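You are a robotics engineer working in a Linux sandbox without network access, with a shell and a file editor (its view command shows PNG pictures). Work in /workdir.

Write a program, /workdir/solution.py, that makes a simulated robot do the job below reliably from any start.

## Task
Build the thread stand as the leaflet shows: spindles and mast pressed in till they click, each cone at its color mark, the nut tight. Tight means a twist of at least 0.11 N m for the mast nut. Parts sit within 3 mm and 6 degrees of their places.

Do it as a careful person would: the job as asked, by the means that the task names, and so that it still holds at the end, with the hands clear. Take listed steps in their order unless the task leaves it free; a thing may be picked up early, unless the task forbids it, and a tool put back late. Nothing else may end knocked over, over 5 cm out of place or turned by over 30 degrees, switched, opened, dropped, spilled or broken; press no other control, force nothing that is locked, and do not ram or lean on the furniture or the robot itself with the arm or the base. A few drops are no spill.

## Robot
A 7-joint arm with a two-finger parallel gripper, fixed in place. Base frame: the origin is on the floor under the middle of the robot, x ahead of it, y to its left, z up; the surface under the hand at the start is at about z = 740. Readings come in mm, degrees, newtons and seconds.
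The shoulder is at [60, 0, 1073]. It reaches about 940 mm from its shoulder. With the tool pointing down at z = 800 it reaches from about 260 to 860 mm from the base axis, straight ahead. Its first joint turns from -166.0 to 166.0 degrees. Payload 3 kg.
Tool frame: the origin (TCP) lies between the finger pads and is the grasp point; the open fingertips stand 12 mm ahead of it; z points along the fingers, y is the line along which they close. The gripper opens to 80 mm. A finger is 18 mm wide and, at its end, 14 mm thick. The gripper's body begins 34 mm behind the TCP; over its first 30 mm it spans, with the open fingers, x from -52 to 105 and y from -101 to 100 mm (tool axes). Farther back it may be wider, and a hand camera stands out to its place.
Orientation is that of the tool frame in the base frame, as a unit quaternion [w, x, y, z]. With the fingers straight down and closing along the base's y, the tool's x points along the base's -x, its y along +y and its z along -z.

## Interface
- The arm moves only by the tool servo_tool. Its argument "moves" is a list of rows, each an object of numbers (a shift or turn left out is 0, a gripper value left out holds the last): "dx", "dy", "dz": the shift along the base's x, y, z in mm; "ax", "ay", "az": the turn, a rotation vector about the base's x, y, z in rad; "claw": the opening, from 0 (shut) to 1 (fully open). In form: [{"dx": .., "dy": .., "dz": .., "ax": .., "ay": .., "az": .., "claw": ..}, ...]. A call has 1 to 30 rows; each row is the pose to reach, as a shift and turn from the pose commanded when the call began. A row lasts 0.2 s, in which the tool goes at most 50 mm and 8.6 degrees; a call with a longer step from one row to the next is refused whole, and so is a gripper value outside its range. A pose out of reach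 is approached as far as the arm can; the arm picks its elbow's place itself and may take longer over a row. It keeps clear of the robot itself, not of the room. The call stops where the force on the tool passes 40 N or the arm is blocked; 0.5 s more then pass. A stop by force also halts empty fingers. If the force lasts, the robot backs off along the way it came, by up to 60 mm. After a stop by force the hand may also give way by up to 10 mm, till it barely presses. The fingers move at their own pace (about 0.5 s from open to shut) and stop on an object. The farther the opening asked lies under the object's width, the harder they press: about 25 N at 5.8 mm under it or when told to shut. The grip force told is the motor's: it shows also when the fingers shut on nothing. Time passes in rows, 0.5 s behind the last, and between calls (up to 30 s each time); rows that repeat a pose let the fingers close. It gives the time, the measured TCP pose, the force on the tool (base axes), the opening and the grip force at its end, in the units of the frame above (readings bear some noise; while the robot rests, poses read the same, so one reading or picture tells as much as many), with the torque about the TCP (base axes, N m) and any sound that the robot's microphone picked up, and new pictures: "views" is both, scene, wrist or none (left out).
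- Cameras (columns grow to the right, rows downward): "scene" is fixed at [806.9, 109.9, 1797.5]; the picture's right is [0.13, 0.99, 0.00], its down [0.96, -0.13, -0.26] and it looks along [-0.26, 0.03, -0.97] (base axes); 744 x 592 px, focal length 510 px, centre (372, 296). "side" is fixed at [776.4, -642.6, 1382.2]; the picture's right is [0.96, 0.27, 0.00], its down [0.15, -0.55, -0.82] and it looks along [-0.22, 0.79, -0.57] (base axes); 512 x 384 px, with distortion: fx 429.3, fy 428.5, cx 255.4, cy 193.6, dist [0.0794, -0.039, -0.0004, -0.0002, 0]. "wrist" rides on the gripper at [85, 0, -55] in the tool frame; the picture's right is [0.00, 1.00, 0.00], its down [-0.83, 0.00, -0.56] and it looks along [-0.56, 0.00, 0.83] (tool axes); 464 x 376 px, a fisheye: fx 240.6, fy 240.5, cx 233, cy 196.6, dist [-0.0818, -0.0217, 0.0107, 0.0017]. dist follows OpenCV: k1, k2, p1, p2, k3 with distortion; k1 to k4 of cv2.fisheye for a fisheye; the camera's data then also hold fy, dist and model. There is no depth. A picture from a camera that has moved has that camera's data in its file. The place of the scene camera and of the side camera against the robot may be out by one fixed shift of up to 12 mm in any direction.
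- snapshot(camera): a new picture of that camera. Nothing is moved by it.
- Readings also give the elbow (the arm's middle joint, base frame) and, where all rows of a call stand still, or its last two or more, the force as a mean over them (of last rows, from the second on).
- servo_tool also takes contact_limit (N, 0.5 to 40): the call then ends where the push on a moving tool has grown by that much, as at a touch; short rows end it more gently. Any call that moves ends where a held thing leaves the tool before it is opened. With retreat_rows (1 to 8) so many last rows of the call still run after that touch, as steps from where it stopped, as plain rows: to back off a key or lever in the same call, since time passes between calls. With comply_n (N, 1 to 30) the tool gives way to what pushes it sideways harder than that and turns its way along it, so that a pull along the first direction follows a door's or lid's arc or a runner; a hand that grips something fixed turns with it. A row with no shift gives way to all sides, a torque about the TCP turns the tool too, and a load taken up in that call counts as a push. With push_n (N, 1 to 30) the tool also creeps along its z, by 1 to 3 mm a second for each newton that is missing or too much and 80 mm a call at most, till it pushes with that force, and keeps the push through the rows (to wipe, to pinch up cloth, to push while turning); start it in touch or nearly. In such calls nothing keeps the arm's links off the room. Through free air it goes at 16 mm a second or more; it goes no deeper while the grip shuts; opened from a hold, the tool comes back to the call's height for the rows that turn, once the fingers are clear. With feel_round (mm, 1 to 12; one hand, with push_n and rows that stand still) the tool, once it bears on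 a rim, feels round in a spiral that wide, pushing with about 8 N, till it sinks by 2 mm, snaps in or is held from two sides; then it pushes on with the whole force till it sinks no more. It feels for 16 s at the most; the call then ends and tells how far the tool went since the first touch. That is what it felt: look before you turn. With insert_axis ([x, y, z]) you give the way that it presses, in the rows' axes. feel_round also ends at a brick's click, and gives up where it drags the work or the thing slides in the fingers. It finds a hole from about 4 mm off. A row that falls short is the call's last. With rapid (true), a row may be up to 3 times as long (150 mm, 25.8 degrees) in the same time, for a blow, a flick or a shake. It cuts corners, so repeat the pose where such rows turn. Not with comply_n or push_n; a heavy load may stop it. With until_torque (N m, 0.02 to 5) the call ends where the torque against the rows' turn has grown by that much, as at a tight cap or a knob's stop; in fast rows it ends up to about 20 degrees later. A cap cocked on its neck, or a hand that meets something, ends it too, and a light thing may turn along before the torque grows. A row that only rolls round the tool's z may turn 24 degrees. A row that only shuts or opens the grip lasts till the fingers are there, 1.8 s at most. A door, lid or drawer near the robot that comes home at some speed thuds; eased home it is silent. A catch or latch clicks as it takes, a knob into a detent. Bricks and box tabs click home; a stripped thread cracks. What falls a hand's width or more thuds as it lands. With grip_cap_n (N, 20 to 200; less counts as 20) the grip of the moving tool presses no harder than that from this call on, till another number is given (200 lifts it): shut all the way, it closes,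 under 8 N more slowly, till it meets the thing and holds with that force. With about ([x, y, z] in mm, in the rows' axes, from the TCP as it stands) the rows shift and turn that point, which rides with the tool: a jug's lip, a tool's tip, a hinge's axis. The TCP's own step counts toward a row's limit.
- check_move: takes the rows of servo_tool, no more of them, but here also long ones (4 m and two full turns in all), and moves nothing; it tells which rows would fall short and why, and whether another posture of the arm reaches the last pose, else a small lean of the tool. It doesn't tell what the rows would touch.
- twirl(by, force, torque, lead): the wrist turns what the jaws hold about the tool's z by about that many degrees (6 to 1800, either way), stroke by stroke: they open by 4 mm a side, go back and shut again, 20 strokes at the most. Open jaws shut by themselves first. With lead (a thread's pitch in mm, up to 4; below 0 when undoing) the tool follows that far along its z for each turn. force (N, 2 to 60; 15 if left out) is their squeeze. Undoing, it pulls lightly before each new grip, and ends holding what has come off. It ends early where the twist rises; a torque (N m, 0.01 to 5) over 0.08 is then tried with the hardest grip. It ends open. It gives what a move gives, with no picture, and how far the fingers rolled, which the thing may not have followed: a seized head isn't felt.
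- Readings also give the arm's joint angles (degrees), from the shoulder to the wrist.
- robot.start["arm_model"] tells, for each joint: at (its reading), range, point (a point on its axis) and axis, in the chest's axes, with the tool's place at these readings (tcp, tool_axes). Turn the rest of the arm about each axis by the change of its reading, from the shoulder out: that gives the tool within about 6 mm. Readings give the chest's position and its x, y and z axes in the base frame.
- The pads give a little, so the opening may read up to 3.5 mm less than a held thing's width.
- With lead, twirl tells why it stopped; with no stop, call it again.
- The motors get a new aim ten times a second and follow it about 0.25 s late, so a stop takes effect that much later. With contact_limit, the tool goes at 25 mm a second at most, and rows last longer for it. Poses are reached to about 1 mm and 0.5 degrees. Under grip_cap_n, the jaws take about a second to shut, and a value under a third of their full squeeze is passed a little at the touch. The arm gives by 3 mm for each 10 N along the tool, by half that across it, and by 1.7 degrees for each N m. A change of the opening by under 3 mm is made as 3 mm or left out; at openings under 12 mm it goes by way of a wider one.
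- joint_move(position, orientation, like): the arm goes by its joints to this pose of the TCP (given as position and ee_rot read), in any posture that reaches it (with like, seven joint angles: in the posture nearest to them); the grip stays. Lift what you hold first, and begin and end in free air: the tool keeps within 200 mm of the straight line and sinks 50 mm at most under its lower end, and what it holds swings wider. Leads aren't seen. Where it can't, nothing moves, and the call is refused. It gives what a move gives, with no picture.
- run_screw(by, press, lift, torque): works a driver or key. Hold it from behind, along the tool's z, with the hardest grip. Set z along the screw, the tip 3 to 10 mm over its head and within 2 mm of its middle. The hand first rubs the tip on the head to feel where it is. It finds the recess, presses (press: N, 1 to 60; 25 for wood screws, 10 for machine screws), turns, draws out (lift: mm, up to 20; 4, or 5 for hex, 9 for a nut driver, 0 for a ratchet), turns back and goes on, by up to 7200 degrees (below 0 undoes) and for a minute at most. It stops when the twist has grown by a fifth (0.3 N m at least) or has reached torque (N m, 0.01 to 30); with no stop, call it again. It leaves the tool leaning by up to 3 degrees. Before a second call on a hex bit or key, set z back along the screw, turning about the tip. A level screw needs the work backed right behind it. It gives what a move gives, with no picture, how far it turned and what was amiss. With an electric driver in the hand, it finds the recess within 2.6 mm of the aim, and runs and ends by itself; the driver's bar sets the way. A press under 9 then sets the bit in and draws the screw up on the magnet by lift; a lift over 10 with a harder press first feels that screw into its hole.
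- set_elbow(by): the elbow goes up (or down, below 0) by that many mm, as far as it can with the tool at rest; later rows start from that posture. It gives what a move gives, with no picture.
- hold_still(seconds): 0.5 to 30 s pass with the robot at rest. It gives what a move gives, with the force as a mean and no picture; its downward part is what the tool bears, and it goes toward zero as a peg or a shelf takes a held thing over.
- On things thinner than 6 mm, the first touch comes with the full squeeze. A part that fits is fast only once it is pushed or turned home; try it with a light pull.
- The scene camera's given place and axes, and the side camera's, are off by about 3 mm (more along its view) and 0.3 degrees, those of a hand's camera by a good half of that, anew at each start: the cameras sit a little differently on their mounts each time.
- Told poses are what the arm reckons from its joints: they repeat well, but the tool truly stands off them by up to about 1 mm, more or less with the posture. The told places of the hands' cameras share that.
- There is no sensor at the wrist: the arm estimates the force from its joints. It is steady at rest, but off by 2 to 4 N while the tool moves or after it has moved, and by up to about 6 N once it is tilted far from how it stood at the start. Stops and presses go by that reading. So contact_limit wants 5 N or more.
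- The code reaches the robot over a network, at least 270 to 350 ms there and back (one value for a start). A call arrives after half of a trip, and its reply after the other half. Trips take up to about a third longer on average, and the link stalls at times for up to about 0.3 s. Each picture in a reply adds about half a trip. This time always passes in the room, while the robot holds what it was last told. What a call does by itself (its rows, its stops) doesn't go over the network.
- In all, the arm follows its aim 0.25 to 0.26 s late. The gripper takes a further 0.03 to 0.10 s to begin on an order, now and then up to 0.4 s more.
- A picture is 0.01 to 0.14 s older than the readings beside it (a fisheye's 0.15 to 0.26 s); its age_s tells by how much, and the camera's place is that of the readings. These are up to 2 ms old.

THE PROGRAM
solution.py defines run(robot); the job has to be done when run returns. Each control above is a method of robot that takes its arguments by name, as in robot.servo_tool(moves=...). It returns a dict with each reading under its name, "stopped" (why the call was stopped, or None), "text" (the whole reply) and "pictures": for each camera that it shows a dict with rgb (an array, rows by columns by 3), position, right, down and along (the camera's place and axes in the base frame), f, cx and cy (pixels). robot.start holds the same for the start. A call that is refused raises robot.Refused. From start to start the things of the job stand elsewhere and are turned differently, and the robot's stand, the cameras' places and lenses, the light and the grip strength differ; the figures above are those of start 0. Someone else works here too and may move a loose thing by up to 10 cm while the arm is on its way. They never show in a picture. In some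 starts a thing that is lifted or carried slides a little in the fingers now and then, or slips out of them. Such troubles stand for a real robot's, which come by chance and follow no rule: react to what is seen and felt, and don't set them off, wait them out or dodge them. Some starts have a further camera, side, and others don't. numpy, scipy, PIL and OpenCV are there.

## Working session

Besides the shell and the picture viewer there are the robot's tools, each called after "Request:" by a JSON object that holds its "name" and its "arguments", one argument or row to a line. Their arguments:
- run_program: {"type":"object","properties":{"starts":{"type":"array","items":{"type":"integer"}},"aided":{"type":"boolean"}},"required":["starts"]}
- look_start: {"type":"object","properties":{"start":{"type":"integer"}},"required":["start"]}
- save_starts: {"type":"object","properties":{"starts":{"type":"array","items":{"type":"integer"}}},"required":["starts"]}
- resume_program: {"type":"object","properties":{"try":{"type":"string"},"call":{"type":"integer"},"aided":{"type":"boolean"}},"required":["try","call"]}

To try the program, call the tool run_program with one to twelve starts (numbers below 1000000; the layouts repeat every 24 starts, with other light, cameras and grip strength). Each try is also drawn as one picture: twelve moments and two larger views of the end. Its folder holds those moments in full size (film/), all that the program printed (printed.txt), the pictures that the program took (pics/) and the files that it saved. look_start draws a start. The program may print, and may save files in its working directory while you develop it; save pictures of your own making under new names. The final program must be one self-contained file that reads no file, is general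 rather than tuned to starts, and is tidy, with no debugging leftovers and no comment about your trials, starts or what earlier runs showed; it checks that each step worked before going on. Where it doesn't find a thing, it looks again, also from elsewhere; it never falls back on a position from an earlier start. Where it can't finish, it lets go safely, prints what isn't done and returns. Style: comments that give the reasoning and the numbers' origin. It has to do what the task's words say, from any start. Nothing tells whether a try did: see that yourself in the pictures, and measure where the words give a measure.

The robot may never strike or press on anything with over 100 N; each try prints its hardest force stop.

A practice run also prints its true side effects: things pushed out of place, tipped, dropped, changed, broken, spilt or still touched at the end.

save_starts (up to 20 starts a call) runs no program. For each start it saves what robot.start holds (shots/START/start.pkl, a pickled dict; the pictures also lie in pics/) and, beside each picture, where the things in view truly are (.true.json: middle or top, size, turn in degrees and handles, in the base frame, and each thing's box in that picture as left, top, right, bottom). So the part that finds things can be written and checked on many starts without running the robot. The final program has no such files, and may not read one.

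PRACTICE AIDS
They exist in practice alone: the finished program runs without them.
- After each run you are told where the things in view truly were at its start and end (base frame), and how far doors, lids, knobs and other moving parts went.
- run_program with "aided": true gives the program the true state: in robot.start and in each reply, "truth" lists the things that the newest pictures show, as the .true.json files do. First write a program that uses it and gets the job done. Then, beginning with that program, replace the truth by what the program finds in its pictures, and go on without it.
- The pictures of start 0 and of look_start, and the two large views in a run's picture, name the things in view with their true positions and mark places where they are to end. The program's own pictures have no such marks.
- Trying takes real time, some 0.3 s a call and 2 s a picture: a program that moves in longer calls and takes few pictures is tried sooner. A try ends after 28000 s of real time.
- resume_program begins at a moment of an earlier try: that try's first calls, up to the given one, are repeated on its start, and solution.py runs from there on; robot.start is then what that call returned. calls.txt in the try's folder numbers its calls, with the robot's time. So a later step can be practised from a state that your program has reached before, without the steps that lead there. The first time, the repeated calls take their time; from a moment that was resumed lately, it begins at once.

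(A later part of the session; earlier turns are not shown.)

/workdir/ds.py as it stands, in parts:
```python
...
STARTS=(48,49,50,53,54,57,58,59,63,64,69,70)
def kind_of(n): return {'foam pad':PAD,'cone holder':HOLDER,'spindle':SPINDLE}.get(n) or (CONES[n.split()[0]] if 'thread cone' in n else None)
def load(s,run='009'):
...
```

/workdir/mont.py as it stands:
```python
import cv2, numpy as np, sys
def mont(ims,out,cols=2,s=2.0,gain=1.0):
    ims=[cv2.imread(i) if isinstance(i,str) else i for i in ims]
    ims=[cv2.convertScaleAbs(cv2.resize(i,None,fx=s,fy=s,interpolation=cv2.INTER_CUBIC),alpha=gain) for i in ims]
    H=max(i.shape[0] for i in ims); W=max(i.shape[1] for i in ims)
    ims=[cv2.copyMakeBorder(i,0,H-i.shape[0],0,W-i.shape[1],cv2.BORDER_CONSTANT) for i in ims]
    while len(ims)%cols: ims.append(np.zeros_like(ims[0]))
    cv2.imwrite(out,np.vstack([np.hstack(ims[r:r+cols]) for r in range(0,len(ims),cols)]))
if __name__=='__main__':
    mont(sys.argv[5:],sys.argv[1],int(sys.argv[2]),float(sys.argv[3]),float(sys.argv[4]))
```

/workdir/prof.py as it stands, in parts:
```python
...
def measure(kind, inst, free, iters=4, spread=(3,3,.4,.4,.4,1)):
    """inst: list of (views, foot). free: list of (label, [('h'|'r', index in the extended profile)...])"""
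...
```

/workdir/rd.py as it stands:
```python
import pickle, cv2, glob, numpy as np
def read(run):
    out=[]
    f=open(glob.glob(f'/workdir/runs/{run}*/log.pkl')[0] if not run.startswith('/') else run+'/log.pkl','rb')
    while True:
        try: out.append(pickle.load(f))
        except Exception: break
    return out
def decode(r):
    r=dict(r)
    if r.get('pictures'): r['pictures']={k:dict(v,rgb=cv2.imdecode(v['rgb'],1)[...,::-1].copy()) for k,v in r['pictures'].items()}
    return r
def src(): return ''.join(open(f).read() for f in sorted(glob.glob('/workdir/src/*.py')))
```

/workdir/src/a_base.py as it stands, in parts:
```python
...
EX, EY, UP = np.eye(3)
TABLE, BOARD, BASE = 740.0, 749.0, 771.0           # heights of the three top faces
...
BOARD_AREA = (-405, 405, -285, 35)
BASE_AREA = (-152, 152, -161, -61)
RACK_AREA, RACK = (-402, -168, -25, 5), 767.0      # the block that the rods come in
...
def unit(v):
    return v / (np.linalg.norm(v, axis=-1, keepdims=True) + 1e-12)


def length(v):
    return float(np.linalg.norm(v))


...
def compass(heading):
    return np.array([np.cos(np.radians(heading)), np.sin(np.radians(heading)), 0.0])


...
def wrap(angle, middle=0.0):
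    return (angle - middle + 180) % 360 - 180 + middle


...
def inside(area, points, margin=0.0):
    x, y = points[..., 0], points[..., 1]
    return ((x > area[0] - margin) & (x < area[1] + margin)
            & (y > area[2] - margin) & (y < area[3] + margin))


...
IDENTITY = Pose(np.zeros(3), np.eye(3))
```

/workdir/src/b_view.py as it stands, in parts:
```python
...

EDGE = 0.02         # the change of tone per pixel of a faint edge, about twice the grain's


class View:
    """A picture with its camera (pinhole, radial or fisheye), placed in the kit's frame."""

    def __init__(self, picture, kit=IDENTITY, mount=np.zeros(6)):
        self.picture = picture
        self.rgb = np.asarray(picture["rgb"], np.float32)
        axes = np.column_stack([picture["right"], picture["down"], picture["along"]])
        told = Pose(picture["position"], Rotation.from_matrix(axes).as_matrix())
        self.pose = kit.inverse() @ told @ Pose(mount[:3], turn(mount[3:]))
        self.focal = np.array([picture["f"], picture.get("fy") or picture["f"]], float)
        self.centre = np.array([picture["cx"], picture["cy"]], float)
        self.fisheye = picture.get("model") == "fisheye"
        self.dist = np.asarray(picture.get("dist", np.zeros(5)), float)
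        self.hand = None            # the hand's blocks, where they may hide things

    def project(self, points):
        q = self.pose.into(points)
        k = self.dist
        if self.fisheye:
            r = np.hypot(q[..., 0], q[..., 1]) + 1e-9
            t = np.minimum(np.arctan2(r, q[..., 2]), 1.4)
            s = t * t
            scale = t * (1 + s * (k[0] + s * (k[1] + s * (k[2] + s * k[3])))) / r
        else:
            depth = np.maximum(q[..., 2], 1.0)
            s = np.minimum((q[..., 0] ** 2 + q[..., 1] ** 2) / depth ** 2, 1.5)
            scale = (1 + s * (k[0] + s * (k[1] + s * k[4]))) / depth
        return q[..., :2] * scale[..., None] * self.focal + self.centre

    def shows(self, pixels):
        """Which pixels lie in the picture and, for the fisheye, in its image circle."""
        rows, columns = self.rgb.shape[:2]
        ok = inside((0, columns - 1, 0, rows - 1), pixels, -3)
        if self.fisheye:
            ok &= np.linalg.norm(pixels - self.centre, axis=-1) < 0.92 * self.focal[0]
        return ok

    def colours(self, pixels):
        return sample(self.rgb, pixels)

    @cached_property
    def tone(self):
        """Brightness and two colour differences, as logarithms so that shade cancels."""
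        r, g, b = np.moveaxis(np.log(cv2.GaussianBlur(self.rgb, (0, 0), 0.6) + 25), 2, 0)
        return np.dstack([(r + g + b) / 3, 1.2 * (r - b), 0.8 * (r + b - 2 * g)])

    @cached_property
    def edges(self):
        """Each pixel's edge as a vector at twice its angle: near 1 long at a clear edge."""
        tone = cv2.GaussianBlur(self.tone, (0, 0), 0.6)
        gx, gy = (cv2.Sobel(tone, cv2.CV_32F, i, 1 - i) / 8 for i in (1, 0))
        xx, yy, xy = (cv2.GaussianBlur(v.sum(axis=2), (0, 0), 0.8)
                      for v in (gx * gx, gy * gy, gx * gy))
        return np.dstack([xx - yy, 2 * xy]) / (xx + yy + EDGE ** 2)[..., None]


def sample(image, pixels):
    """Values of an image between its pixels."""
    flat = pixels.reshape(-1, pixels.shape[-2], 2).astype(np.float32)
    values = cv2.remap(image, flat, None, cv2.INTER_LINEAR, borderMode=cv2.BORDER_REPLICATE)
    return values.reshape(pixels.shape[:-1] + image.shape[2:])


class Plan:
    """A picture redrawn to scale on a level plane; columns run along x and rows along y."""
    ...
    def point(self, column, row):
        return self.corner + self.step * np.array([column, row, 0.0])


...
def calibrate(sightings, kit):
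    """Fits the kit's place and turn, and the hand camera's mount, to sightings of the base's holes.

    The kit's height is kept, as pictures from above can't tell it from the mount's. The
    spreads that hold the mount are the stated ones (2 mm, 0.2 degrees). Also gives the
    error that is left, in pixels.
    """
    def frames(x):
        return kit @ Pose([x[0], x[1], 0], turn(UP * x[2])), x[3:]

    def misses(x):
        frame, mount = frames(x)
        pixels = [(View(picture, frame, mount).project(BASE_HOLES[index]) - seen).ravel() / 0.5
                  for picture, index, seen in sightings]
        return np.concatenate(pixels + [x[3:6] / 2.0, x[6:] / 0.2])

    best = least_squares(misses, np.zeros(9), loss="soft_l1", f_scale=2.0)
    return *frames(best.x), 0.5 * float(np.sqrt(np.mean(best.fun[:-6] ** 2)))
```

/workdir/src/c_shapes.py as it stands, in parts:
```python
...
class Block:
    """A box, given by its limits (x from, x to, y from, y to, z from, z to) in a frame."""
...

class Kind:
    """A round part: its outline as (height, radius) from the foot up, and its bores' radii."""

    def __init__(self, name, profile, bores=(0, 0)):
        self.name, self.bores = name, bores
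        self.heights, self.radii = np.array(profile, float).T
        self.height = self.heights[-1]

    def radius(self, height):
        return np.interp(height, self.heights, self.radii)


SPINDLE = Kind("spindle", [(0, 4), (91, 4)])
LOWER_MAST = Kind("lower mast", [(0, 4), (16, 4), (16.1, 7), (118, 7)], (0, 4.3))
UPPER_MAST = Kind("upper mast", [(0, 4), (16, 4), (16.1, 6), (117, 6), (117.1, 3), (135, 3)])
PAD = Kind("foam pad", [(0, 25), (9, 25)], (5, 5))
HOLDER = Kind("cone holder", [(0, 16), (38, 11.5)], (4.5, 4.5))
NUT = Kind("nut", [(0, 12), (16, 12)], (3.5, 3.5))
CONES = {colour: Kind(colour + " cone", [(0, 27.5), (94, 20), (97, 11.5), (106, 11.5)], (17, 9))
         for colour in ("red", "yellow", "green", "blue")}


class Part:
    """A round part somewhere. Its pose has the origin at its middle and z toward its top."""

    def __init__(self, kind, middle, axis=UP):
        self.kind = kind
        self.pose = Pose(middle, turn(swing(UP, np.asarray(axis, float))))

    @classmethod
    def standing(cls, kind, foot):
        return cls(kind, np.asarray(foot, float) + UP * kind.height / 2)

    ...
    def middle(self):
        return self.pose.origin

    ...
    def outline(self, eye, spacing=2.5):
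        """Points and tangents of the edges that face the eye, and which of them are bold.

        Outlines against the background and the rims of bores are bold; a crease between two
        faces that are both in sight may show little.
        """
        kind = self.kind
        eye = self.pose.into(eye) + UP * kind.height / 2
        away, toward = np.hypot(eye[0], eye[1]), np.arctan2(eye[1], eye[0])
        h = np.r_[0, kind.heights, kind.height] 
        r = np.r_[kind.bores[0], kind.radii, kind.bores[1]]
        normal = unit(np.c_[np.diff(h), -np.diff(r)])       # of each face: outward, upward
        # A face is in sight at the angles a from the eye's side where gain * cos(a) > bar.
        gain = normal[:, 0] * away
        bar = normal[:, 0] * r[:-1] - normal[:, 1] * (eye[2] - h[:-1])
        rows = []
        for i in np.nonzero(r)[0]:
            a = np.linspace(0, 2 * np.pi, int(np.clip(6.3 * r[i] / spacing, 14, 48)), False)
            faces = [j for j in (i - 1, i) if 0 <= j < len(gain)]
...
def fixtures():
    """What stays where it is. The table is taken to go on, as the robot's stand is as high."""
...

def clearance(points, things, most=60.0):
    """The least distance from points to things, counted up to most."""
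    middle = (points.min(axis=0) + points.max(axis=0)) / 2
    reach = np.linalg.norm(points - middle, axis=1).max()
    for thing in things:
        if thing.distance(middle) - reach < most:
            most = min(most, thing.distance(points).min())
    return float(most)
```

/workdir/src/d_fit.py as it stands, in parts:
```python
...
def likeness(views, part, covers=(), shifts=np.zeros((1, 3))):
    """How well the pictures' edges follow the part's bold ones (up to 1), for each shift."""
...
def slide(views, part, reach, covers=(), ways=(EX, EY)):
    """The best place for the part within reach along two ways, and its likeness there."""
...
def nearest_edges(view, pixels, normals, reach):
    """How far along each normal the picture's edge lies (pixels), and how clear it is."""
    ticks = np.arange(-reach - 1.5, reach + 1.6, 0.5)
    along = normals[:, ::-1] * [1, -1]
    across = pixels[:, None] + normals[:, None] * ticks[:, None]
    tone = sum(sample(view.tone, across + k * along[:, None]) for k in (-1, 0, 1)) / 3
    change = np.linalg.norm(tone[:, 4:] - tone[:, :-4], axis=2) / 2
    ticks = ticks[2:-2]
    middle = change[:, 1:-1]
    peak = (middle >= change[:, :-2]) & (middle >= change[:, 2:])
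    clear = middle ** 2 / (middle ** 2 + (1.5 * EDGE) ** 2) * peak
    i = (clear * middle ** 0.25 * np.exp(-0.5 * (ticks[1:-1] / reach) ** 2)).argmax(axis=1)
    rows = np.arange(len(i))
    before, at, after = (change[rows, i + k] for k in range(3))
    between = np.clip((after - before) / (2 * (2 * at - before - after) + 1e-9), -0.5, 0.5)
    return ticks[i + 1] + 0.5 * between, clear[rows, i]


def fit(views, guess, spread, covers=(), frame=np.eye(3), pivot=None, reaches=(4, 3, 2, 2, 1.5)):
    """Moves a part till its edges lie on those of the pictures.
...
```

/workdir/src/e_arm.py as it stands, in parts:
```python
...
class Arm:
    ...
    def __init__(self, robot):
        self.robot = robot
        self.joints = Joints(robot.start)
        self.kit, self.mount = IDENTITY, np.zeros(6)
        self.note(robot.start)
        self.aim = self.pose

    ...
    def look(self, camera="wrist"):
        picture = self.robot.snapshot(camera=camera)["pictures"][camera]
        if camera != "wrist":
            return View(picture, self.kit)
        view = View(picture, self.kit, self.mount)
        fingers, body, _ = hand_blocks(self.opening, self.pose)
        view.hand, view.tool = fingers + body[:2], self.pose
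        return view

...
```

```bash
cd /workdir && python3 - <<'EOF'
s=open('src/b_view.py').read()
s=s.replace("x[3:6] / 2.0, x[6:] / 0.2]","x[3:6] / [2, 2, 4], x[6:] / 0.2]").replace("stated ones (2 mm, 0.2 degrees)","stated ones (2 mm, more along the view, 0.2 degrees)")
old=s[s.index("    @cached_property\n    def tone"):s.index("    @cached_property\n    def edges")]
s=s.replace(old,"")
s=s.replace("        tone = cv2.GaussianBlur(self.tone, (0, 0), 0.6)\n","        tone = np.log(cv2.GaussianBlur(self.rgb, (0, 0), 0.85) + DARK) @ TONE\n")
s=s.replace("EDGE = 0.02 ","""# Brightness and two colour differences. Taken of logarithms, they let shade cancel.
TONE = np.array([[1 / 3, 1 / 3, 1 / 3], [1.2, 0, -1.2], [0.8, -1.6, 0.8]], np.float32).T
DARK = 25           # added first, so that the grain in dark places makes no edges
EDGE = 0.02 """)
s=s.replace("        self.rgb = np.asarray(picture[\"rgb\"], np.float32)\n","")
s=s.replace("    def project(self, points):","""    @cached_property
    def rgb(self):
        return cv2.GaussianBlur(np.asarray(self.picture["rgb"], np.float32), (0, 0), 0.5)

    def project(self, points):""").replace("(0, 0), 0.85)","(0, 0), 0.7)")
open('src/b_view.py','w').write(s)
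s=open('src/d_fit.py').read()
s=s.replace("    tone = sum(sample(view.tone, across + k * along[:, None]) for k in (-1, 0, 1)) / 3\n","""    rgb = sum(view.colours(across + k * along[:, None]) for k in (-1, 0, 1)) / 3
    # No logarithm here: it would pull each edge toward its dark side.
    tone = rgb / (rgb.mean(axis=1, keepdims=True) + DARK) @ TONE
""")
open('src/d_fit.py','w').write(s)
EOF
cat > t.py <<'EOF'
from prof import *
D={s:load(s) for s in STARTS}
def insts(kind,z):
    out=[]
    for V in D.values():
        cl=[v for v in V if v.name=='close '+kind.name]
        for a,b in zip(cl[::2],cl[1::2]):
            t=min([t for t in a.truth if kind_of(t['name']) is kind],key=lambda t:np.linalg.norm(a.project(t['at'])-[233,70]))
            if t['tilt'] or abs(t['foot_top_z'][0]-749)>1: continue
            out.append(([a,b]+[v for v in V if v.name=='survey' and length(v.pose.origin-t['at'])<330],np.r_[t['at'][:2],z]))
    return out
def setp(k,p): k.heights,k.radii=np.array(p,float).T.copy(); k.height=k.heights[-1]
measure(PAD,insts(PAD,749),[('r',[('r',1),('r',2)]),('h',[('h',2),('h',3)]),('b',[('r',3)])],8)
measure(HOLDER,insts(HOLDER,749),[('r',[('r',1)]),('r',[('r',2)]),('h',[('h',2),('h',3)]),('b',[('r',3)])],8)
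c=CONES['blue']; setp(c,[(0,27.4),(94.4,19.3),(99.2,12.2),(106.2,11.5)])
measure(c,insts(c,749),[(0,[('r',i)]) for i in (1,2,3,4,5)]+[(0,[('h',2)]),(0,[('h',3)]),(0,[('h',4),('h',5)])],6)
rods=lambda xs:[([v for v in V if v.name=='rod'],np.array([x,-10,749.])) for V in D.values() for x in xs]
sp=(1,1,.2,.3,.3,1)
setp(SPINDLE,[(0,2.5),(2,4),(87,4),(90,2.5)]); measure(SPINDLE,rods((-345,-305)),[(0,[('r',2),('r',3)]),(0,[('h',3)]),(0,[('h',4),('h',5)]),(0,[('r',4)])],5,sp)
measure(LOWER_MAST,rods((-225,)),[(0,[('r',3),('r',4)]),(0,[('h',4),('h',5)]),(0,[('r',5)])],5,sp)
measure(UPPER_MAST,rods((-185,)),[(0,[('r',3),('r',4)]),(0,[('h',4),('h',5)]),(0,[('r',5),('r',6)]),(0,[('h',6),('h',7)])],5,sp)
I=[]
for s,V in D.items():
    vs=[v for v in V if v.name=='survey'][:3]; pl=Plan(vs[1],(50,420,-330,-100),762,1.); r,g,b=np.moveaxis(pl.rgb,2,0); m=cv2.blur(((r>1.6*g)&(g>1.7*b)&pl.valid).astype(np.float32),(21,21)); _,_,_,(c_,r_)=cv2.minMaxLoc(m)
    p,sc=slide(vs,Part.standing(NUT,pl.point(c_,r_)*[1,1,0]+UP*749),8); I.append((vs,p.point(0))); print(p.middle[:2],round(sc,2),end='; ')
measure(NUT,I,[('r',[('r',1),('r',2)]),('h',[('h',2),('h',3)]),('b',[('r',3)])],8)
EOF
python3 t.py; python3 mont.py v/a.png 4 1.0 1.3 runs/006_start24/{lm_held,lm_over,um_held,um_over,um_done,bar2_held,bar_over,bar_done}.png runs/007_start24/{nut_pre,nut_held,nut_over,nut_done}.png
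```

```text
foam pad 3365 profile [[0.0, 25.92], [7.6, 25.92]] bores [5.0, 5.23] med miss 0.22
cone holder 3583 profile [[0.0, 16.42], [37.6, 11.24]] bores [4.5, 4.08] med miss 0.49
blue cone 7798 profile [[0.0, 27.9], [94.57, 19.46], [99.0, 11.95], [105.98, 11.19]] bores [17.0, 8.62] med miss 0.34
spindle 6194 profile [[0.0, 2.5], [2.0, 3.89], [83.81, 3.89], [91.02, 2.46]] bores [0.0, 0.0] med miss 0.37
lower mast 4834 profile [[0.0, 4.0], [16.0, 4.0], [16.1, 6.62], [117.38, 6.62]] bores [0.0, 4.68] med miss 0.35
upper mast 6038 profile [[0.0, 4.0], [16.0, 4.0], [16.1, 5.7], [117.66, 5.7], [117.76, 2.88], [134.32, 2.88]] bores [0.0, 0.0] med miss 0.45
[ 319. -236.] 0.84; [ 219.7 -244.7] 0.87; [ 292.7 -256. ] 0.86; [ 162.7 -222. ] 0.8; [ 220.7 -244.7] 0.86; [ 256.7 -240.3] 0.84; [ 155.3 -228.7] 0.82; [ 269.7 -246.7] 0.88; [ 266.7 -245.7] 0.87; [ 267.7 -224. ] 0.83; [ 101.3 -236.7] 0.8; [ 158.7 -256. ] 0.83; nut 2046 profile [[0.0, 12.52], [15.98, 12.52]] bores [3.5, 2.79] med miss 0.37
```

View /workdir/v/a.png

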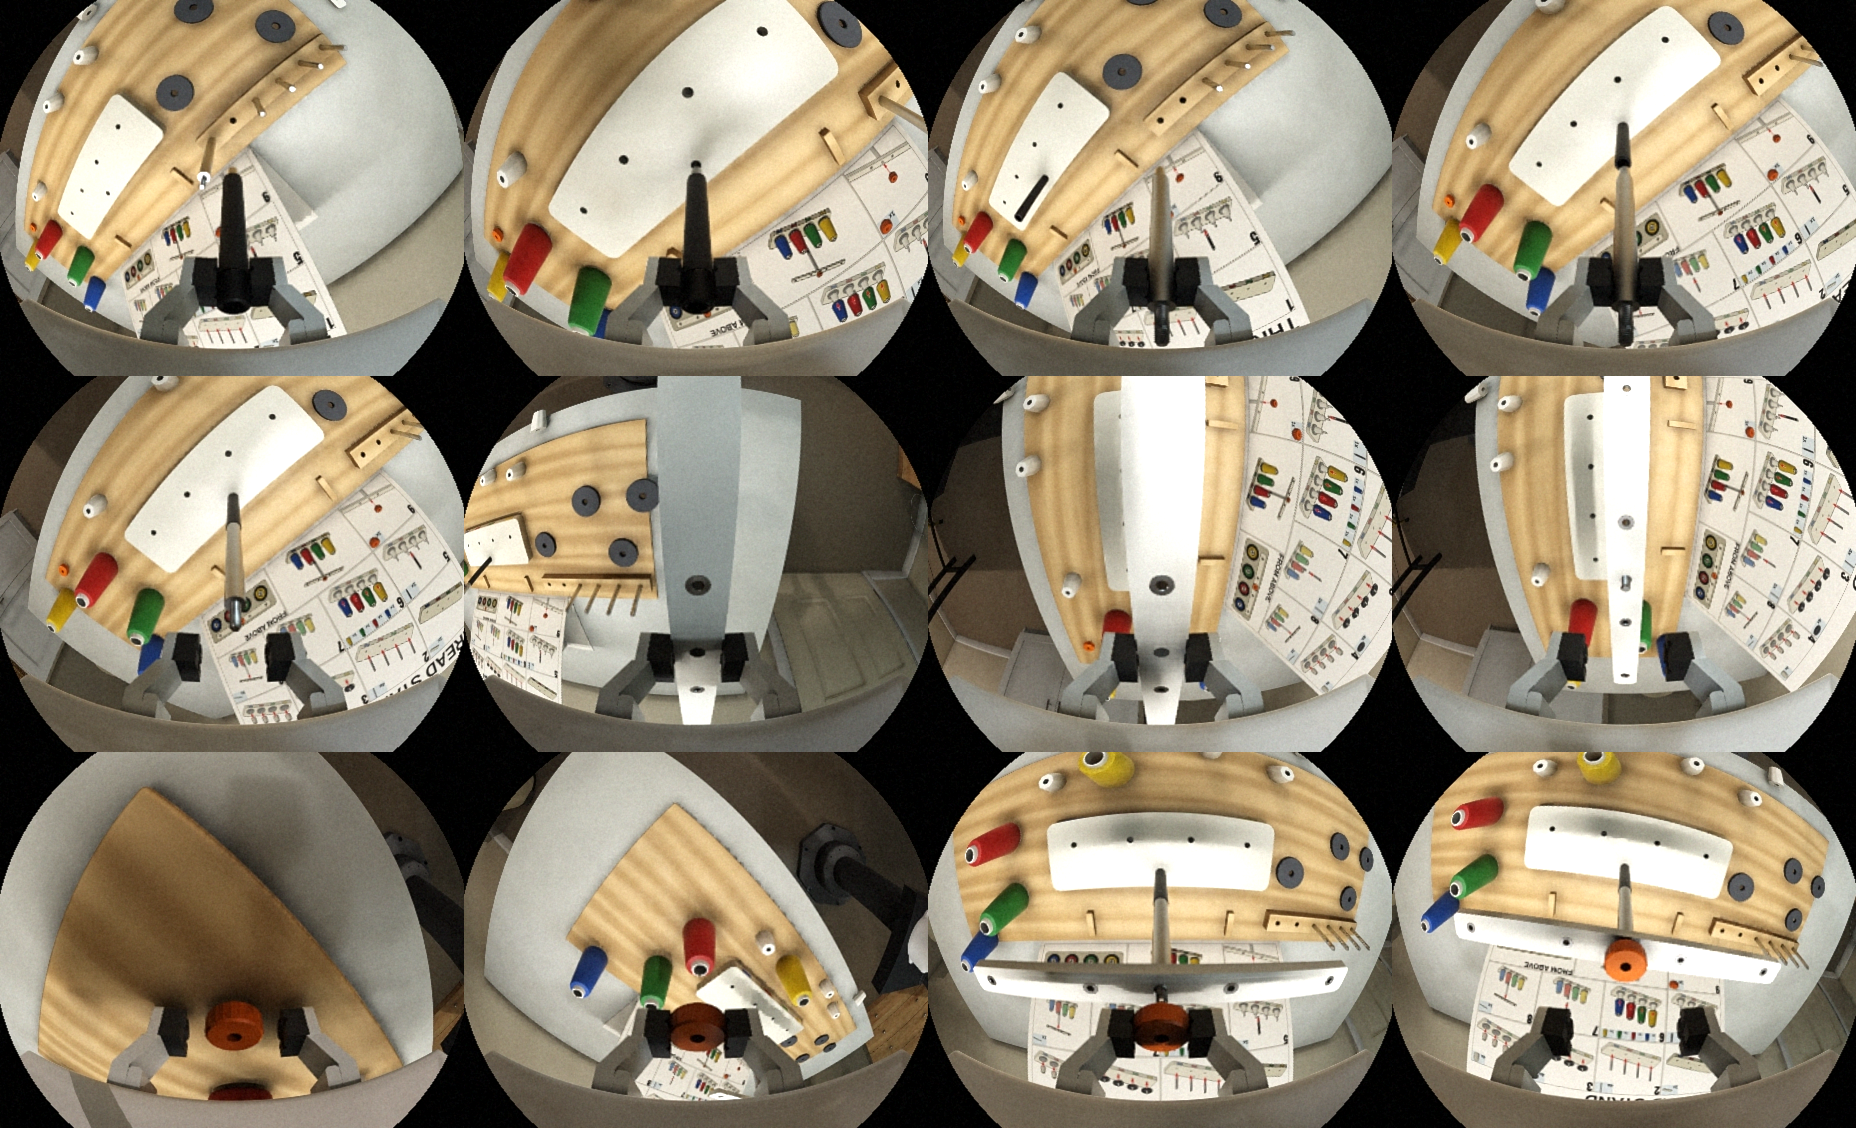

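```bash
cd /workdir && cat > t.py <<'EOF'
from ds import *
NUTS=dict(zip(STARTS,[(319,-236),(219.7,-244.7),(292.7,-256),(162.7,-222),(220.7,-244.7),(256.7,-240.3),(155.3,-228.7),(269.7,-246.7),(266.7,-245.7),(267.7,-224),(101.3,-236.7),(158.7,-256)]))
from collections import defaultdict
st=defaultdict(list)
for s in STARTS:
    V=load(s); m=V[0]
    w=np.median(m.colours(m.project(np.array([[x,y,771.] for x in range(-130,131,20) for y in (-145,-105)]))),axis=0); print(s,w,end='; ')
    w=w/w.mean()
    for v in V:
        if v.name=='scene': continue
        hsv=cv2.cvtColor(v.rgb/w.astype(np.float32)/255,cv2.COLOR_RGB2HSV); hsv[...,2]/=np.percentile(hsv[40:250,100:364,2],70)
        def add(n,P):
            P=np.array(P,float); px=v.project(P); ok=v.shows(px)&(px[:,1]<245)
            for x,y in px[ok].round().astype(int): st[n].append(hsv[y,x])
        if v.name=='marks':
            for x,n in zip((-112.5,-37.5,37.5,112.5),'ygrb'): add('mark '+n,[[x+d,-161,z] for d in (-8,0,8) for z in (758,760,762)])
            add('face',[[x,-161,760] for x in (-75,0,75)])
        for t in v.truth:
            k=kind_of(t['name'])
            if k is None or length(v.pose.origin-t['at'])>380 or t['tilt']>30: continue
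            if k is PAD: add('pad',[t['at']+[a,b,4] for a,b in((14,0),(-14,0),(0,14),(0,-14))])
            elif k is HOLDER: add('holder',[t['at']+[a,b,z] for a,b in((8,0),(-8,0),(0,8),(0,-8)) for z in (0,18)])
            elif k is not SPINDLE: add(k.name,[t['at']+[a,b,-10] for a,b in((16,0),(-16,0),(0,16),(0,-16))])
        if v.name=='survey':
            if length(v.pose.origin[:2]-NUTS[s])<200: add('nut',[[NUTS[s][0]+a,NUTS[s][1]+b,764] for a,b in((8,0),(-8,0),(0,8),(0,-8))])
            add('wood',[[x,-180,749] for x in range(-150,150,30)]); add('table',[[-470,y,740] for y in range(-300,0,30)]+[[470,y,740] for y in range(-300,0,30)])
print()
for n,a in st.items():
    a=np.array(a); h=wrap(a[:,0],0 if 'red' in n or n=='mark r' else 150); q=(3,15,50,85,97)
    print(n,len(a),'H',np.percentile(h,q).round(),'S',np.percentile(a[:,1],q).round(2).tolist(),'V',np.percentile(a[:,2],q).round(2).tolist())
EOF
python3 t.py 2>&1 | sed -E 's/([0-9]\.[0-9]{2})[0-9]+/\1/g'
```

```text
48 [157.7 148.9 130.3]; 49 [168.9 161.5 150.8]; 50 [197.5 191.9 180.2]; 53 [175.8 157.7 140.5]; 54 [200.4 194.4 181.2]; 57 [172.8 171.5 164.3]; 58 [174.6 173.3 163.8]; 59 [175.  168.9 155.7]; 63 [161.8 154.9 145.8]; 64 [164.3 155.5 143.8]; 69 [173.9 168.3 155.8]; 70 [144.2 141.2 132.3]; 
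mark y 108 H [38. 41. 43. 45. 46.] S [0.85, 0.89, 0.92, 0.94, 0.96] V [0.49, 0.56, 0.71, 0.87, 0.97]
mark g 108 H [ 94. 101. 109. 115. 180.] S [0.06, 0.62, 0.65, 0.71, 0.74] V [0.22, 0.27, 0.35, 0.43, 1.01]
mark r 108 H [3. 3. 5. 6. 6.] S [0.84, 0.86, 0.88, 0.91, 0.93] V [0.41, 0.46, 0.6, 0.69, 0.77]
mark b 108 H [225. 226. 228. 230. 234.] S [0.48, 0.59, 0.68, 0.74, 0.76] V [0.21, 0.25, 0.42, 0.55, 0.64]
face 36 H [23. 27. 30. 33. 35.] S [0.18, 0.2, 0.24, 0.35, 0.43] V [0.51, 0.58, 0.72, 0.88, 0.91]
holder 2008 H [-10.  22.  80. 248. 300.] S [0.01, 0.02, 0.04, 0.12, 0.23] V [0.28, 0.77, 1.04, 1.28, 1.42]
red cone 187 H [0. 2. 3. 5. 6.] S [0.69, 0.79, 0.83, 0.87, 0.9] V [0.4, 0.47, 0.63, 0.75, 0.85]
pad 1559 H [210. 219. 226. 238. 255.] S [0.08, 0.11, 0.16, 0.19, 0.21] V [0.24, 0.32, 0.39, 0.45, 0.5]
yellow cone 201 H [40. 43. 45. 48. 50.] S [0.38, 0.79, 0.88, 0.92, 0.94] V [0.54, 0.61, 0.78, 0.95, 1.08]
green cone 135 H [ 99. 105. 113. 119. 126.] S [0.5, 0.55, 0.59, 0.65, 0.68] V [0.2, 0.24, 0.3, 0.42, 0.5]
blue cone 167 H [ 22. 224. 225. 228. 280.] S [0.03, 0.25, 0.71, 0.77, 0.79] V [0.39, 0.52, 0.66, 0.83, 1.11]
wood 472 H [31. 32. 34. 35. 37.] S [0.3, 0.34, 0.38, 0.43, 0.46] V [0.75, 0.82, 0.89, 0.97, 1.03]
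table 658 H [ -3.  58. 206. 234. 294.] S [0.01, 0.02, 0.04, 0.08, 0.84] V [0.69, 0.83, 0.93, 1.01, 1.06]
nut 107 H [20. 21. 22. 25. 26.] S [0.64, 0.66, 0.74, 0.81, 0.85] V [1.1, 1.13, 1.18, 1.23, 1.31]
```

```bash
cd /workdir && python3 - <<'EOF'
s=open('src/c_shapes.py').read()
old=s[s.index("class Kind:"):s.index("class Part:")]
new='''class Kind:
    """A round part: its outline as (height, radius) from the foot up, and its bores' radii."""

    def __init__(self, name, colour, profile, bores=(0, 0)):
        self.name, self.colour, self.bores = name, colour, bores
        self.heights, self.radii = np.array(profile, float).T
        self.height = self.heights[-1]

    def radius(self, height):
        return np.interp(height, self.heights, self.radii)


SPINDLE = Kind("spindle", None, [(0, 2.5), (2, 4), (84, 4), (91, 2.5)])
LOWER_MAST = Kind("lower mast", "dark", [(0, 3.5), (16, 4), (16.1, 6.8), (116, 6.8)], (0, 4.7))
UPPER_MAST = Kind("upper mast", None,
                  [(0, 3.5), (16, 4), (16.1, 5.9), (116, 5.9), (116.1, 3), (132.5, 3)])
PAD = Kind("foam pad", "dark", [(0, 26), (8, 26)], (5.2, 5.2))
HOLDER = Kind("cone holder", "white", [(0, 16.4), (37.8, 11.3)], (4.1, 4.1))
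NUT = Kind("nut", "orange", [(0, 12.5), (16, 12.5)], (2.9, 2.9))
CONES = {colour: Kind(colour + " cone", colour, [(0, 27.9), (94.6, 19.5), (99, 12), (106, 11.2)],
                      (17, 8.6)) for colour in ("red", "yellow", "green", "blue")}


'''
s=s.replace(old,new)
s=s.replace('''def clearance(''','''def floor_under(points):
    """The height of the table, board, rack or base under points."""
    z = np.full(points.shape[:-1], TABLE)
    for area, top in ((BOARD_AREA, BOARD), (RACK_AREA, RACK), (BASE_AREA, BASE)):
        z = np.where(inside(area, points), top, z)
    return z


def clearance(''').replace("kind.height] \n","kind.height]\n")
open('src/c_shapes.py','w').write(s)

s=open('src/b_view.py').read()
s=s.replace("mount=np.zeros(6)):\n        self.picture = picture","mount=np.zeros(6), white=np.ones(3)):\n        self.picture, self.white = picture, white")
old=s[s.index("    @cached_property\n    def edges"):s.index("def sample(")]
new='''    @cached_property
    def edges(self):
        return edge_field(self.rgb)

    @cached_property
    def hsv(self):
        """Colours without the light's cast, and brightness against most of the picture's."""
        balanced = cv2.GaussianBlur(self.rgb, (0, 0), 1.0) / self.white * self.white.mean()
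        hsv = cv2.cvtColor(balanced.astype(np.float32), cv2.COLOR_RGB2HSV)
        rows, columns = hsv.shape[:2]
        hsv[..., 2] /= np.percentile(hsv[rows // 9:2 * rows // 3, columns // 5:-columns // 5, 2], 70)
        return hsv

    def has_colour(self, colour, points):
        """Whether the picture has this colour where the points show (0 to 1)."""
        hue, width, (s_low, s_high), (v_low, v_high) = COLOURS[colour]
        h, s, v = np.moveaxis(self.hsv, 2, 0)
        mask = (abs(wrap(h - hue)) <= width) & (s >= s_low) & (s <= s_high) & (v > v_low) & (v < v_high)
        return sample(mask.astype(np.float32), self.project(points))


def edge_field(rgb):
    """Each pixel's edge as a vector at twice its angle, near 1 long at a clear edge."""
    tone = np.log(cv2.GaussianBlur(rgb, (0, 0), 0.7) + DARK) @ TONE
    gx, gy = (cv2.Sobel(tone, cv2.CV_32F, i, 1 - i) / 8 for i in (1, 0))
    xx, yy, xy = (cv2.GaussianBlur(v.sum(axis=2), (0, 0), 0.8) for v in (gx * gx, gy * gy, gx * gy))
    return np.dstack([xx - yy, 2 * xy]) / (xx + yy + EDGE ** 2)[..., None]


'''
s=s.replace(old,new)
s=s.replace('''

class View:''','''
# Hue and its half width, saturation, brightness. The board's wood has hue 34, saturation 0.4.
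COLOURS = {"red": (-4, 16, (0.55, 1), (0.1, 9)), "orange": (21, 9, (0.58, 1), (0.55, 9)),
           "yellow": (48, 12, (0.65, 1), (0.2, 9)), "green": (120, 40, (0.35, 1), (0.08, 9)),
           "blue": (230, 30, (0.42, 1), (0.1, 9)), "dark": (0, 180, (0, 0.36), (0, 0.6)),
           "white": (0, 180, (0, 0.22), (0.55, 9))}


class View:''',1)
open('src/b_view.py','w').write(s)
s=open('src/e_arm.py').read()
s=s.replace("self.kit, self.mount = IDENTITY, np.zeros(6)","self.kit, self.mount, self.white = IDENTITY, np.zeros(6), np.ones(3)").replace("view = View(picture, self.kit, self.mount)","view = View(picture, self.kit, self.mount, self.white)")
open('src/e_arm.py','w').write(s)
s=open('ds.py').read()
s=s.replace("    return out\n","    m=out[0]; w=np.median(m.colours(m.project(np.array([[x,y,771.] for x in range(-130,131,20) for y in (-145,-105)]))),axis=0)\n    for v in out: v.white=w\n    return out\n",1)
open('ds.py','w').write(s)
EOF
cat >> src/d_fit.py <<'EOF'


def nearest_views(views, point, most=3):
    """The views that show the point from nearest, clear of the fingers."""
    def shown(view):
        ray = point + (view.pose.origin - point) * np.linspace(0.02, 0.98, 60)[:, None]
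        return view.shows(view.project(point)) and clearance(ray, view.hand or (), 3) > 2
    return sorted(filter(shown, views), key=lambda view: length(view.pose.origin - point))[:most]


def resting_poses(kind, place):
    """How a part may rest with its middle over a place: (standing or leaning, fallen over)."""
    half, foot = kind.height / 2, kind.radii[0]
    ring = np.array([compass(a) for a in range(0, 360, 30)])
    floors = floor_under(place + ring * (foot + 5))
    place = place * [1, 1, 0]
    up = [Part(kind, place + UP * (floor + half)) for floor in np.unique(floors)]
    if np.ptp(floors) > 0:      # one side on a step, leaning away from it
        downhill = unit((floors.mean() - floors) @ ring)
        for tilt in np.radians([12, 20]):
            z = floors.min() + foot * np.sin(tilt) + half * np.cos(tilt)
            up.append(Part(kind, place + UP * z, np.cos(tilt) * UP + np.sin(tilt) * downhill))
    floor, fallen = float(floor_under(place)), []
    if kind is HOLDER:
        fallen.append(Part(kind, place + UP * (floor + half), -UP))
    if kind is not PAD:         # a tapered part lies with its narrow end lower
        taper = (kind.radius(0.2 * kind.height) - kind.radius(0.8 * kind.height)) / (1.2 * half)
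        fallen += [Part(kind, place + UP * (floor + kind.radius(half)),
                        unit(compass(a) - taper * UP)) for a in range(0, 360, 15)]
    return up, fallen


def settle(views, part, covers=()):
    """Fits a part that is nearly placed. One that stands on a floor is held to stand on it."""
    free = fit(views, part, (4, 4, 3, 8, 8, 8), covers)
    foot = free.point(0)
    floor = floor_under(foot + np.array([EX, -EX, EY, -EY]) * 0.35 * part.kind.radii[0])
    if free.tilt < 9 and np.ptp(floor) == 0 and abs(foot[2] - floor[0]) < 4:
        standing = Part(part.kind, [*free.middle[:2], floor[0] + part.kind.height / 2])
        standing = fit(views, standing, (3, 3, 0.4, 0.01, 0.01, 1), covers)
        score, free_score = (likeness(views, p, covers)[0] for p in (standing, free))
        if free.tilt < 4 or score > free_score - 0.02:
            return standing, score
    return free, likeness(views, free, covers)[0]


def colour_share(views, part):
    """How much of the part's body has its kind's colour."""
    kind = part.kind
    if kind.colour is None:
        return 1.0
    points = np.array([part.point(h) + part.pose.axes @ compass(a) * 0.7 * kind.radius(h)
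                       for h in kind.height * np.array([0.25, 0.5, 0.7]) for a in range(0, 360, 45)])
    return max(float(view.has_colour(kind.colour, points).mean()) for view in views)


def recognise(views, kind, place, reach, covers=()):
    """The part of this kind that best explains the pictures round a place, and its likeness."""
    views = nearest_views(views, place)
    best = (None, 0.0)
    for poses in resting_poses(kind, place) if views else ():
        tried = sorted((slide(views, pose, reach, covers) for pose in poses), key=lambda t: -t[1])
        for part, score in tried[:3]:
            if score > max(0.2, best[1] - 0.3):
                part, score = settle(views, part, covers)
                if score > best[1] and colour_share(views, part) > 0.5:
                    best = (part, score)
        if best[1] > SURE:
            break
    return best


SEEN, SURE = 0.55, 0.72     # likeness: a part scores about 0.85, and what isn't one under 0.45


def likely_places(views, kind, area):
    """Yields places where the kind's colour gathers, the likeliest first."""
    step = 3.0
    heights = (15, 80) if kind.height > 100 and kind.radii[0] > 20 else (0.7 * kind.radii[0] - 5,)
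    total = weights = 0
    for view, height in product(views, heights):
        plan = Plan(view, area, BOARD + height, step)
        sign = view.has_colour(kind.colour, plan.points)
        if kind.colour == "white":
            # The table and base are pale, too, but a part has edges running all ways round it.
            edges = edge_field(plan.rgb)
            every_way = (cv2.GaussianBlur(np.linalg.norm(edges, axis=2), (0, 0), 4.5)
                         - np.linalg.norm(cv2.GaussianBlur(edges, (0, 0), 4.5), axis=2))
            sign = cv2.blur(sign, (7, 7)) * every_way * 3
        weight = plan.valid / np.linalg.norm(plan.points - view.pose.origin, axis=2) ** 3
        if view.hand:       # the lower third of the hand camera's picture is full of fingers
            weight = weight * (view.project(plan.points)[..., 1] < 0.66 * len(view.rgb))
        total, weights = total + weight * sign, weights + weight
    sign = cv2.GaussianBlur(total / (weights + 1e-12), (0, 0), 0.5 * kind.radii.max() / step)
    while sign.max() > 0.2:
        row, column = np.unravel_index(sign.argmax(), sign.shape)
        cv2.circle(sign, (int(column), int(row)), int(max(20, kind.radii.max()) / step), 0, -1)
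        yield plan.point(column, row) * [1, 1, 0] + UP * (BOARD + 10)


def discover(views, kind, area, known, wanted):
    """Parts of a kind in an area that aren't among the known things; stops at so many."""
    found, tries = [], 0
    for place in likely_places(views, kind, area):
        if len(found) >= wanted or tries >= 8 + 2 * wanted:
            break
        column = place + np.outer((-8, 0, 15), UP)
        if clearance(column, known + found, 5) < 4:
            continue
        tries += 1
        part, score = recognise(views, kind, place, 12, known + found)
        if score > SEEN and clearance(part.middle[None], known + found, 9) > 3:
            found.append(part)
    return found
EOF
cat > t.py <<'EOF'
from ds import *
import time,sys
import ds
orig=ds.recognise
LOG=[]
def rec(views,kind,place,reach,covers=()):
    p,s=orig(views,kind,place,reach,covers); LOG.append((kind,place,p,s)); return p,s
ds.recognise=rec
for s in STARTS:
    V=load(s); S=[v for v in V if v.name in('survey','marks')]; t=time.time(); known=fixtures()[2:]+[Block((-130,130,-11,11,761,769))]+[Part.standing(SPINDLE,[x,-10,749]) for x in (-385,-345,-305,-265)]+[Part.standing(LOWER_MAST,[-225,-10,751]),Part.standing(UPPER_MAST,[-185,-10,751])]
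    T={(t['name'],tuple(t['centre'])):t for v in S for t in v.truth}; o=[]; LOG.clear()
    for kind,n in [(c,1) for c in CONES.values()]+[(PAD,4),(NUT,1),(HOLDER,4)]:
        F=discover(S,kind,(-520,520,-365,110),known,n); known+=F
        if len(F)<n: o.append(f'MISSING {kind.name} {n-len(F)}')
        for p in F:
            if kind is NUT: continue
            tt=min([t for t in T.values() if kind_of(t['name']) is kind],key=lambda t:length(t['at']-p.middle)); e=length(tt['at']-p.middle)
            if e>2.5 or tt['tilt'] or p.tilt>1: o.append(f"{kind.name[-4:]} e{e:.1f} T{p.tilt:.0f}/{tt['tilt']}")
    print(s,f'{time.time()-t:.1f}s',o,'min ok',round(min(l[3] for l in LOG if l[3]>SEEN),2),'rej',[(l[0].name[-3:],round(float(l[3]),2)) for l in LOG if l[3]<=SEEN])
EOF
python3 t.py
```

```text
48 12.6s ['cone e5.7 T3/0', 'MISSING foam pad 4', 'lder e0.9 T92/97'] min ok 0.73 rej [('pad', 0.0), ('pad', 0.0), ('pad', 0.0), ('pad', 0.26), ('pad', 0.0), ('pad', 0.0), ('pad', 0.0), ('pad', 0.21), ('pad', 0.0), ('pad', 0.21), ('pad', 0.22), ('pad', 0.23), ('pad', 0.0), ('pad', 0.21), ('pad', 0.0), ('pad', 0.0), ('der', 0.28), ('der', 0.17), ('der', 0.21), ('der', 0.24), ('der', 0.27), ('der', 0.39), ('der', 0.16), ('der', 0.24)]
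49 15.3s ['cone e2.1 T5/0', 'cone e2.6 T5/0', 'MISSING foam pad 4', 'MISSING cone holder 1', 'lder e0.7 T20/21', 'lder e0.8 T95/97'] min ok 0.68 rej [('pad', 0.0), ('pad', 0.0), ('pad', 0.0), ('pad', 0.0), ('pad', 0.0), ('pad', 0.2), ('pad', 0.0), ('pad', 0.0), ('pad', 0.2), ('pad', 0.19), ('pad', 0.0), ('pad', 0.0), ('pad', 0.31), ('pad', 0.26), ('pad', 0.28), ('pad', 0.0), ('der', 0.37), ('der', 0.29), ('der', 0.47), ('der', 0.49), ('der', 0.23), ('der', 0.47), ('der', 0.41), ('der', 0.28), ('der', 0.41), ('der', 0.21), ('der', 0.42), ('der', 0.36), ('der', 0.0)]
50 15.8s ['MISSING foam pad 4', 'MISSING cone holder 1', 'lder e1.5 T94/97'] min ok 0.71 rej [('pad', 0.0), ('pad', 0.0), ('pad', 0.0), ('pad', 0.0), ('pad', 0.0), ('pad', 0.0), ('pad', 0.25), ('pad', 0.23), ('pad', 0.0), ('pad', 0.22), ('pad', 0.0), ('pad', 0.0), ('pad', 0.0), ('pad', 0.0), ('pad', 0.0), ('pad', 0.0), ('der', 0.34), ('der', 0.25), ('der', 0.39), ('der', 0.0), ('der', 0.36), ('der', 0.0), ('der', 0.18), ('der', 0.27), ('der', 0.37), ('der', 0.3), ('der', 0.0), ('der', 0.45), ('der', 0.0)]
53 19.0s ['MISSING foam pad 4', 'MISSING cone holder 1', 'lder e0.7 T93/97'] min ok 0.67 rej [('one', 0.47), ('pad', 0.25), ('pad', 0.22), ('pad', 0.0), ('pad', 0.0), ('pad', 0.0), ('pad', 0.31), ('pad', 0.0), ('pad', 0.21), ('pad', 0.0), ('pad', 0.0), ('pad', 0.2), ('pad', 0.0), ('pad', 0.24), ('pad', 0.22), ('pad', 0.23), ('pad', 0.0), ('der', 0.35), ('der', 0.28), ('der', 0.38), ('der', 0.26), ('der', 0.38), ('der', 0.4), ('der', 0.19), ('der', 0.38), ('der', 0.0), ('der', 0.36), ('der', 0.44), ('der', 0.11), ('der', 0.31)]
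54 13.0s ['MISSING foam pad 4', 'lder e2.6 T89/97', 'lder e2.9 T15/20'] min ok 0.56 rej [('pad', 0.2), ('pad', 0.0), ('pad', 0.0), ('pad', 0.23), ('pad', 0.0), ('pad', 0.0), ('pad', 0.0), ('pad', 0.0), ('pad', 0.0), ('pad', 0.0), ('pad', 0.0), ('pad', 0.22), ('pad', 0.0), ('pad', 0.0), ('pad', 0.0), ('pad', 0.0), ('der', 0.39), ('der', 0.49), ('der', 0.38), ('der', 0.36), ('der', 0.23), ('der', 0.33), ('der', 0.24), ('der', 0.39), ('der', 0.32), ('der', 0.24), ('der', 0.43), ('der', 0.27)]
57 4.0s ['MISSING foam pad 4', 'lder e1.3 T21/23'] min ok 0.64 rej [('pad', 0.0), ('pad', 0.21), ('pad', 0.25), ('pad', 0.0), ('pad', 0.0), ('pad', 0.0), ('pad', 0.0), ('pad', 0.0), ('pad', 0.2), ('pad', 0.0), ('pad', 0.23), ('pad', 0.18), ('pad', 0.0), ('pad', 0.22), ('pad', 0.24), ('pad', 0.0), ('der', 0.42)]
58 9.0s ['cone e2.7 T4/0', 'cone e2.5 T4/0', 'MISSING foam pad 4', 'lder e0.7 T17/19'] min ok 0.74 rej [('pad', 0.0), ('pad', 0.0), ('pad', 0.0), ('pad', 0.22), ('pad', 0.2), ('pad', 0.19), ('pad', 0.0), ('pad', 0.0), ('pad', 0.0), ('pad', 0.29), ('pad', 0.0), ('pad', 0.0), ('pad', 0.0), ('pad', 0.0), ('pad', 0.0), ('pad', 0.0), ('der', 0.49), ('der', 0.44), ('der', 0.44), ('der', 0.42), ('der', 0.23), ('der', 0.31), ('der', 0.5), ('der', 0.41), ('der', 0.0), ('der', 0.48), ('der', 0.44)]
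59 8.2s ['MISSING foam pad 4', 'lder e3.4 T9/21', 'lder e3.0 T12/19', 'lder e2.1 T13/19'] min ok 0.55 rej [('one', 0.29), ('pad', 0.0), ('pad', 0.0), ('pad', 0.21), ('pad', 0.0), ('pad', 0.0), ('pad', 0.0), ('pad', 0.0), ('pad', 0.0), ('pad', 0.0), ('pad', 0.22), ('pad', 0.0), ('pad', 0.0), ('pad', 0.0), ('pad', 0.21), ('pad', 0.31), ('pad', 0.13), ('der', 0.43), ('der', 0.45), ('der', 0.28), ('der', 0.42), ('der', 0.3)]
63 6.7s ['MISSING foam pad 4', 'lder e3.3 T11/19'] min ok 0.61 rej [('pad', 0.2), ('pad', 0.2), ('pad', 0.0), ('pad', 0.0), ('pad', 0.0), ('pad', 0.2), ('pad', 0.24), ('pad', 0.0), ('pad', 0.3), ('pad', 0.0), ('pad', 0.26), ('pad', 0.26), ('pad', 0.23), ('pad', 0.34), ('pad', 0.31), ('pad', 0.3), ('der', 0.49), ('der', 0.24), ('der', 0.29), ('der', 0.32), ('der', 0.39)]
64 12.6s ['MISSING foam pad 4', 'MISSING cone holder 1', 'lder e0.8 T20/22'] min ok 0.72 rej [('one', 0.5), ('pad', 0.19), ('pad', 0.0), ('pad', 0.0), ('pad', 0.22), ('pad', 0.0), ('pad', 0.0), ('pad', 0.0), ('pad', 0.21), ('pad', 0.0), ('pad', 0.0), ('pad', 0.0), ('pad', 0.0), ('pad', 0.2), ('pad', 0.21), ('pad', 0.0), ('pad', 0.0), ('der', 0.42), ('der', 0.26), ('der', 0.43), ('der', 0.35), ('der', 0.39), ('der', 0.23), ('der', 0.33), ('der', 0.26), ('der', 0.43), ('der', 0.34), ('der', 0.32), ('der', 0.0), ('der', 0.0)]
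69 14.4s ['MISSING foam pad 4', 'MISSING cone holder 1'] min ok 0.68 rej [('pad', 0.0), ('pad', 0.21), ('pad', 0.0), ('pad', 0.0), ('pad', 0.21), ('pad', 0.0), ('pad', 0.0), ('pad', 0.19), ('pad', 0.0), ('pad', 0.0), ('pad', 0.2), ('pad', 0.0), ('pad', 0.0), ('pad', 0.0), ('pad', 0.0), ('pad', 0.0), ('der', 0.26), ('der', 0.24), ('der', 0.52), ('der', 0.14), ('der', 0.38), ('der', 0.26), ('der', 0.52), ('der', 0.21), ('der', 0.37), ('der', 0.0), ('der', 0.43), ('der', 0.46), ('der', 0.41)]
70 15.2s ['MISSING foam pad 4', 'MISSING cone holder 2', 'lder e0.6 T93/97'] min ok 0.68 rej [('pad', 0.23), ('pad', 0.0), ('pad', 0.0), ('pad', 0.0), ('pad', 0.0), ('pad', 0.0), ('pad', 0.0), ('pad', 0.25), ('pad', 0.0), ('pad', 0.0), ('pad', 0.0), ('pad', 0.0), ('pad', 0.22), ('pad', 0.0), ('pad', 0.0), ('pad', 0.0), ('der', 0.52), ('der', 0.27), ('der', 0.0), ('der', 0.3), ('der', 0.24), ('der', 0.39), ('der', 0.31), ('der', 0.3), ('der', 0.26), ('der', 0.22), ('der', 0.0), ('der', 0.22), ('der', 0.29), ('der', 0.3)]
```

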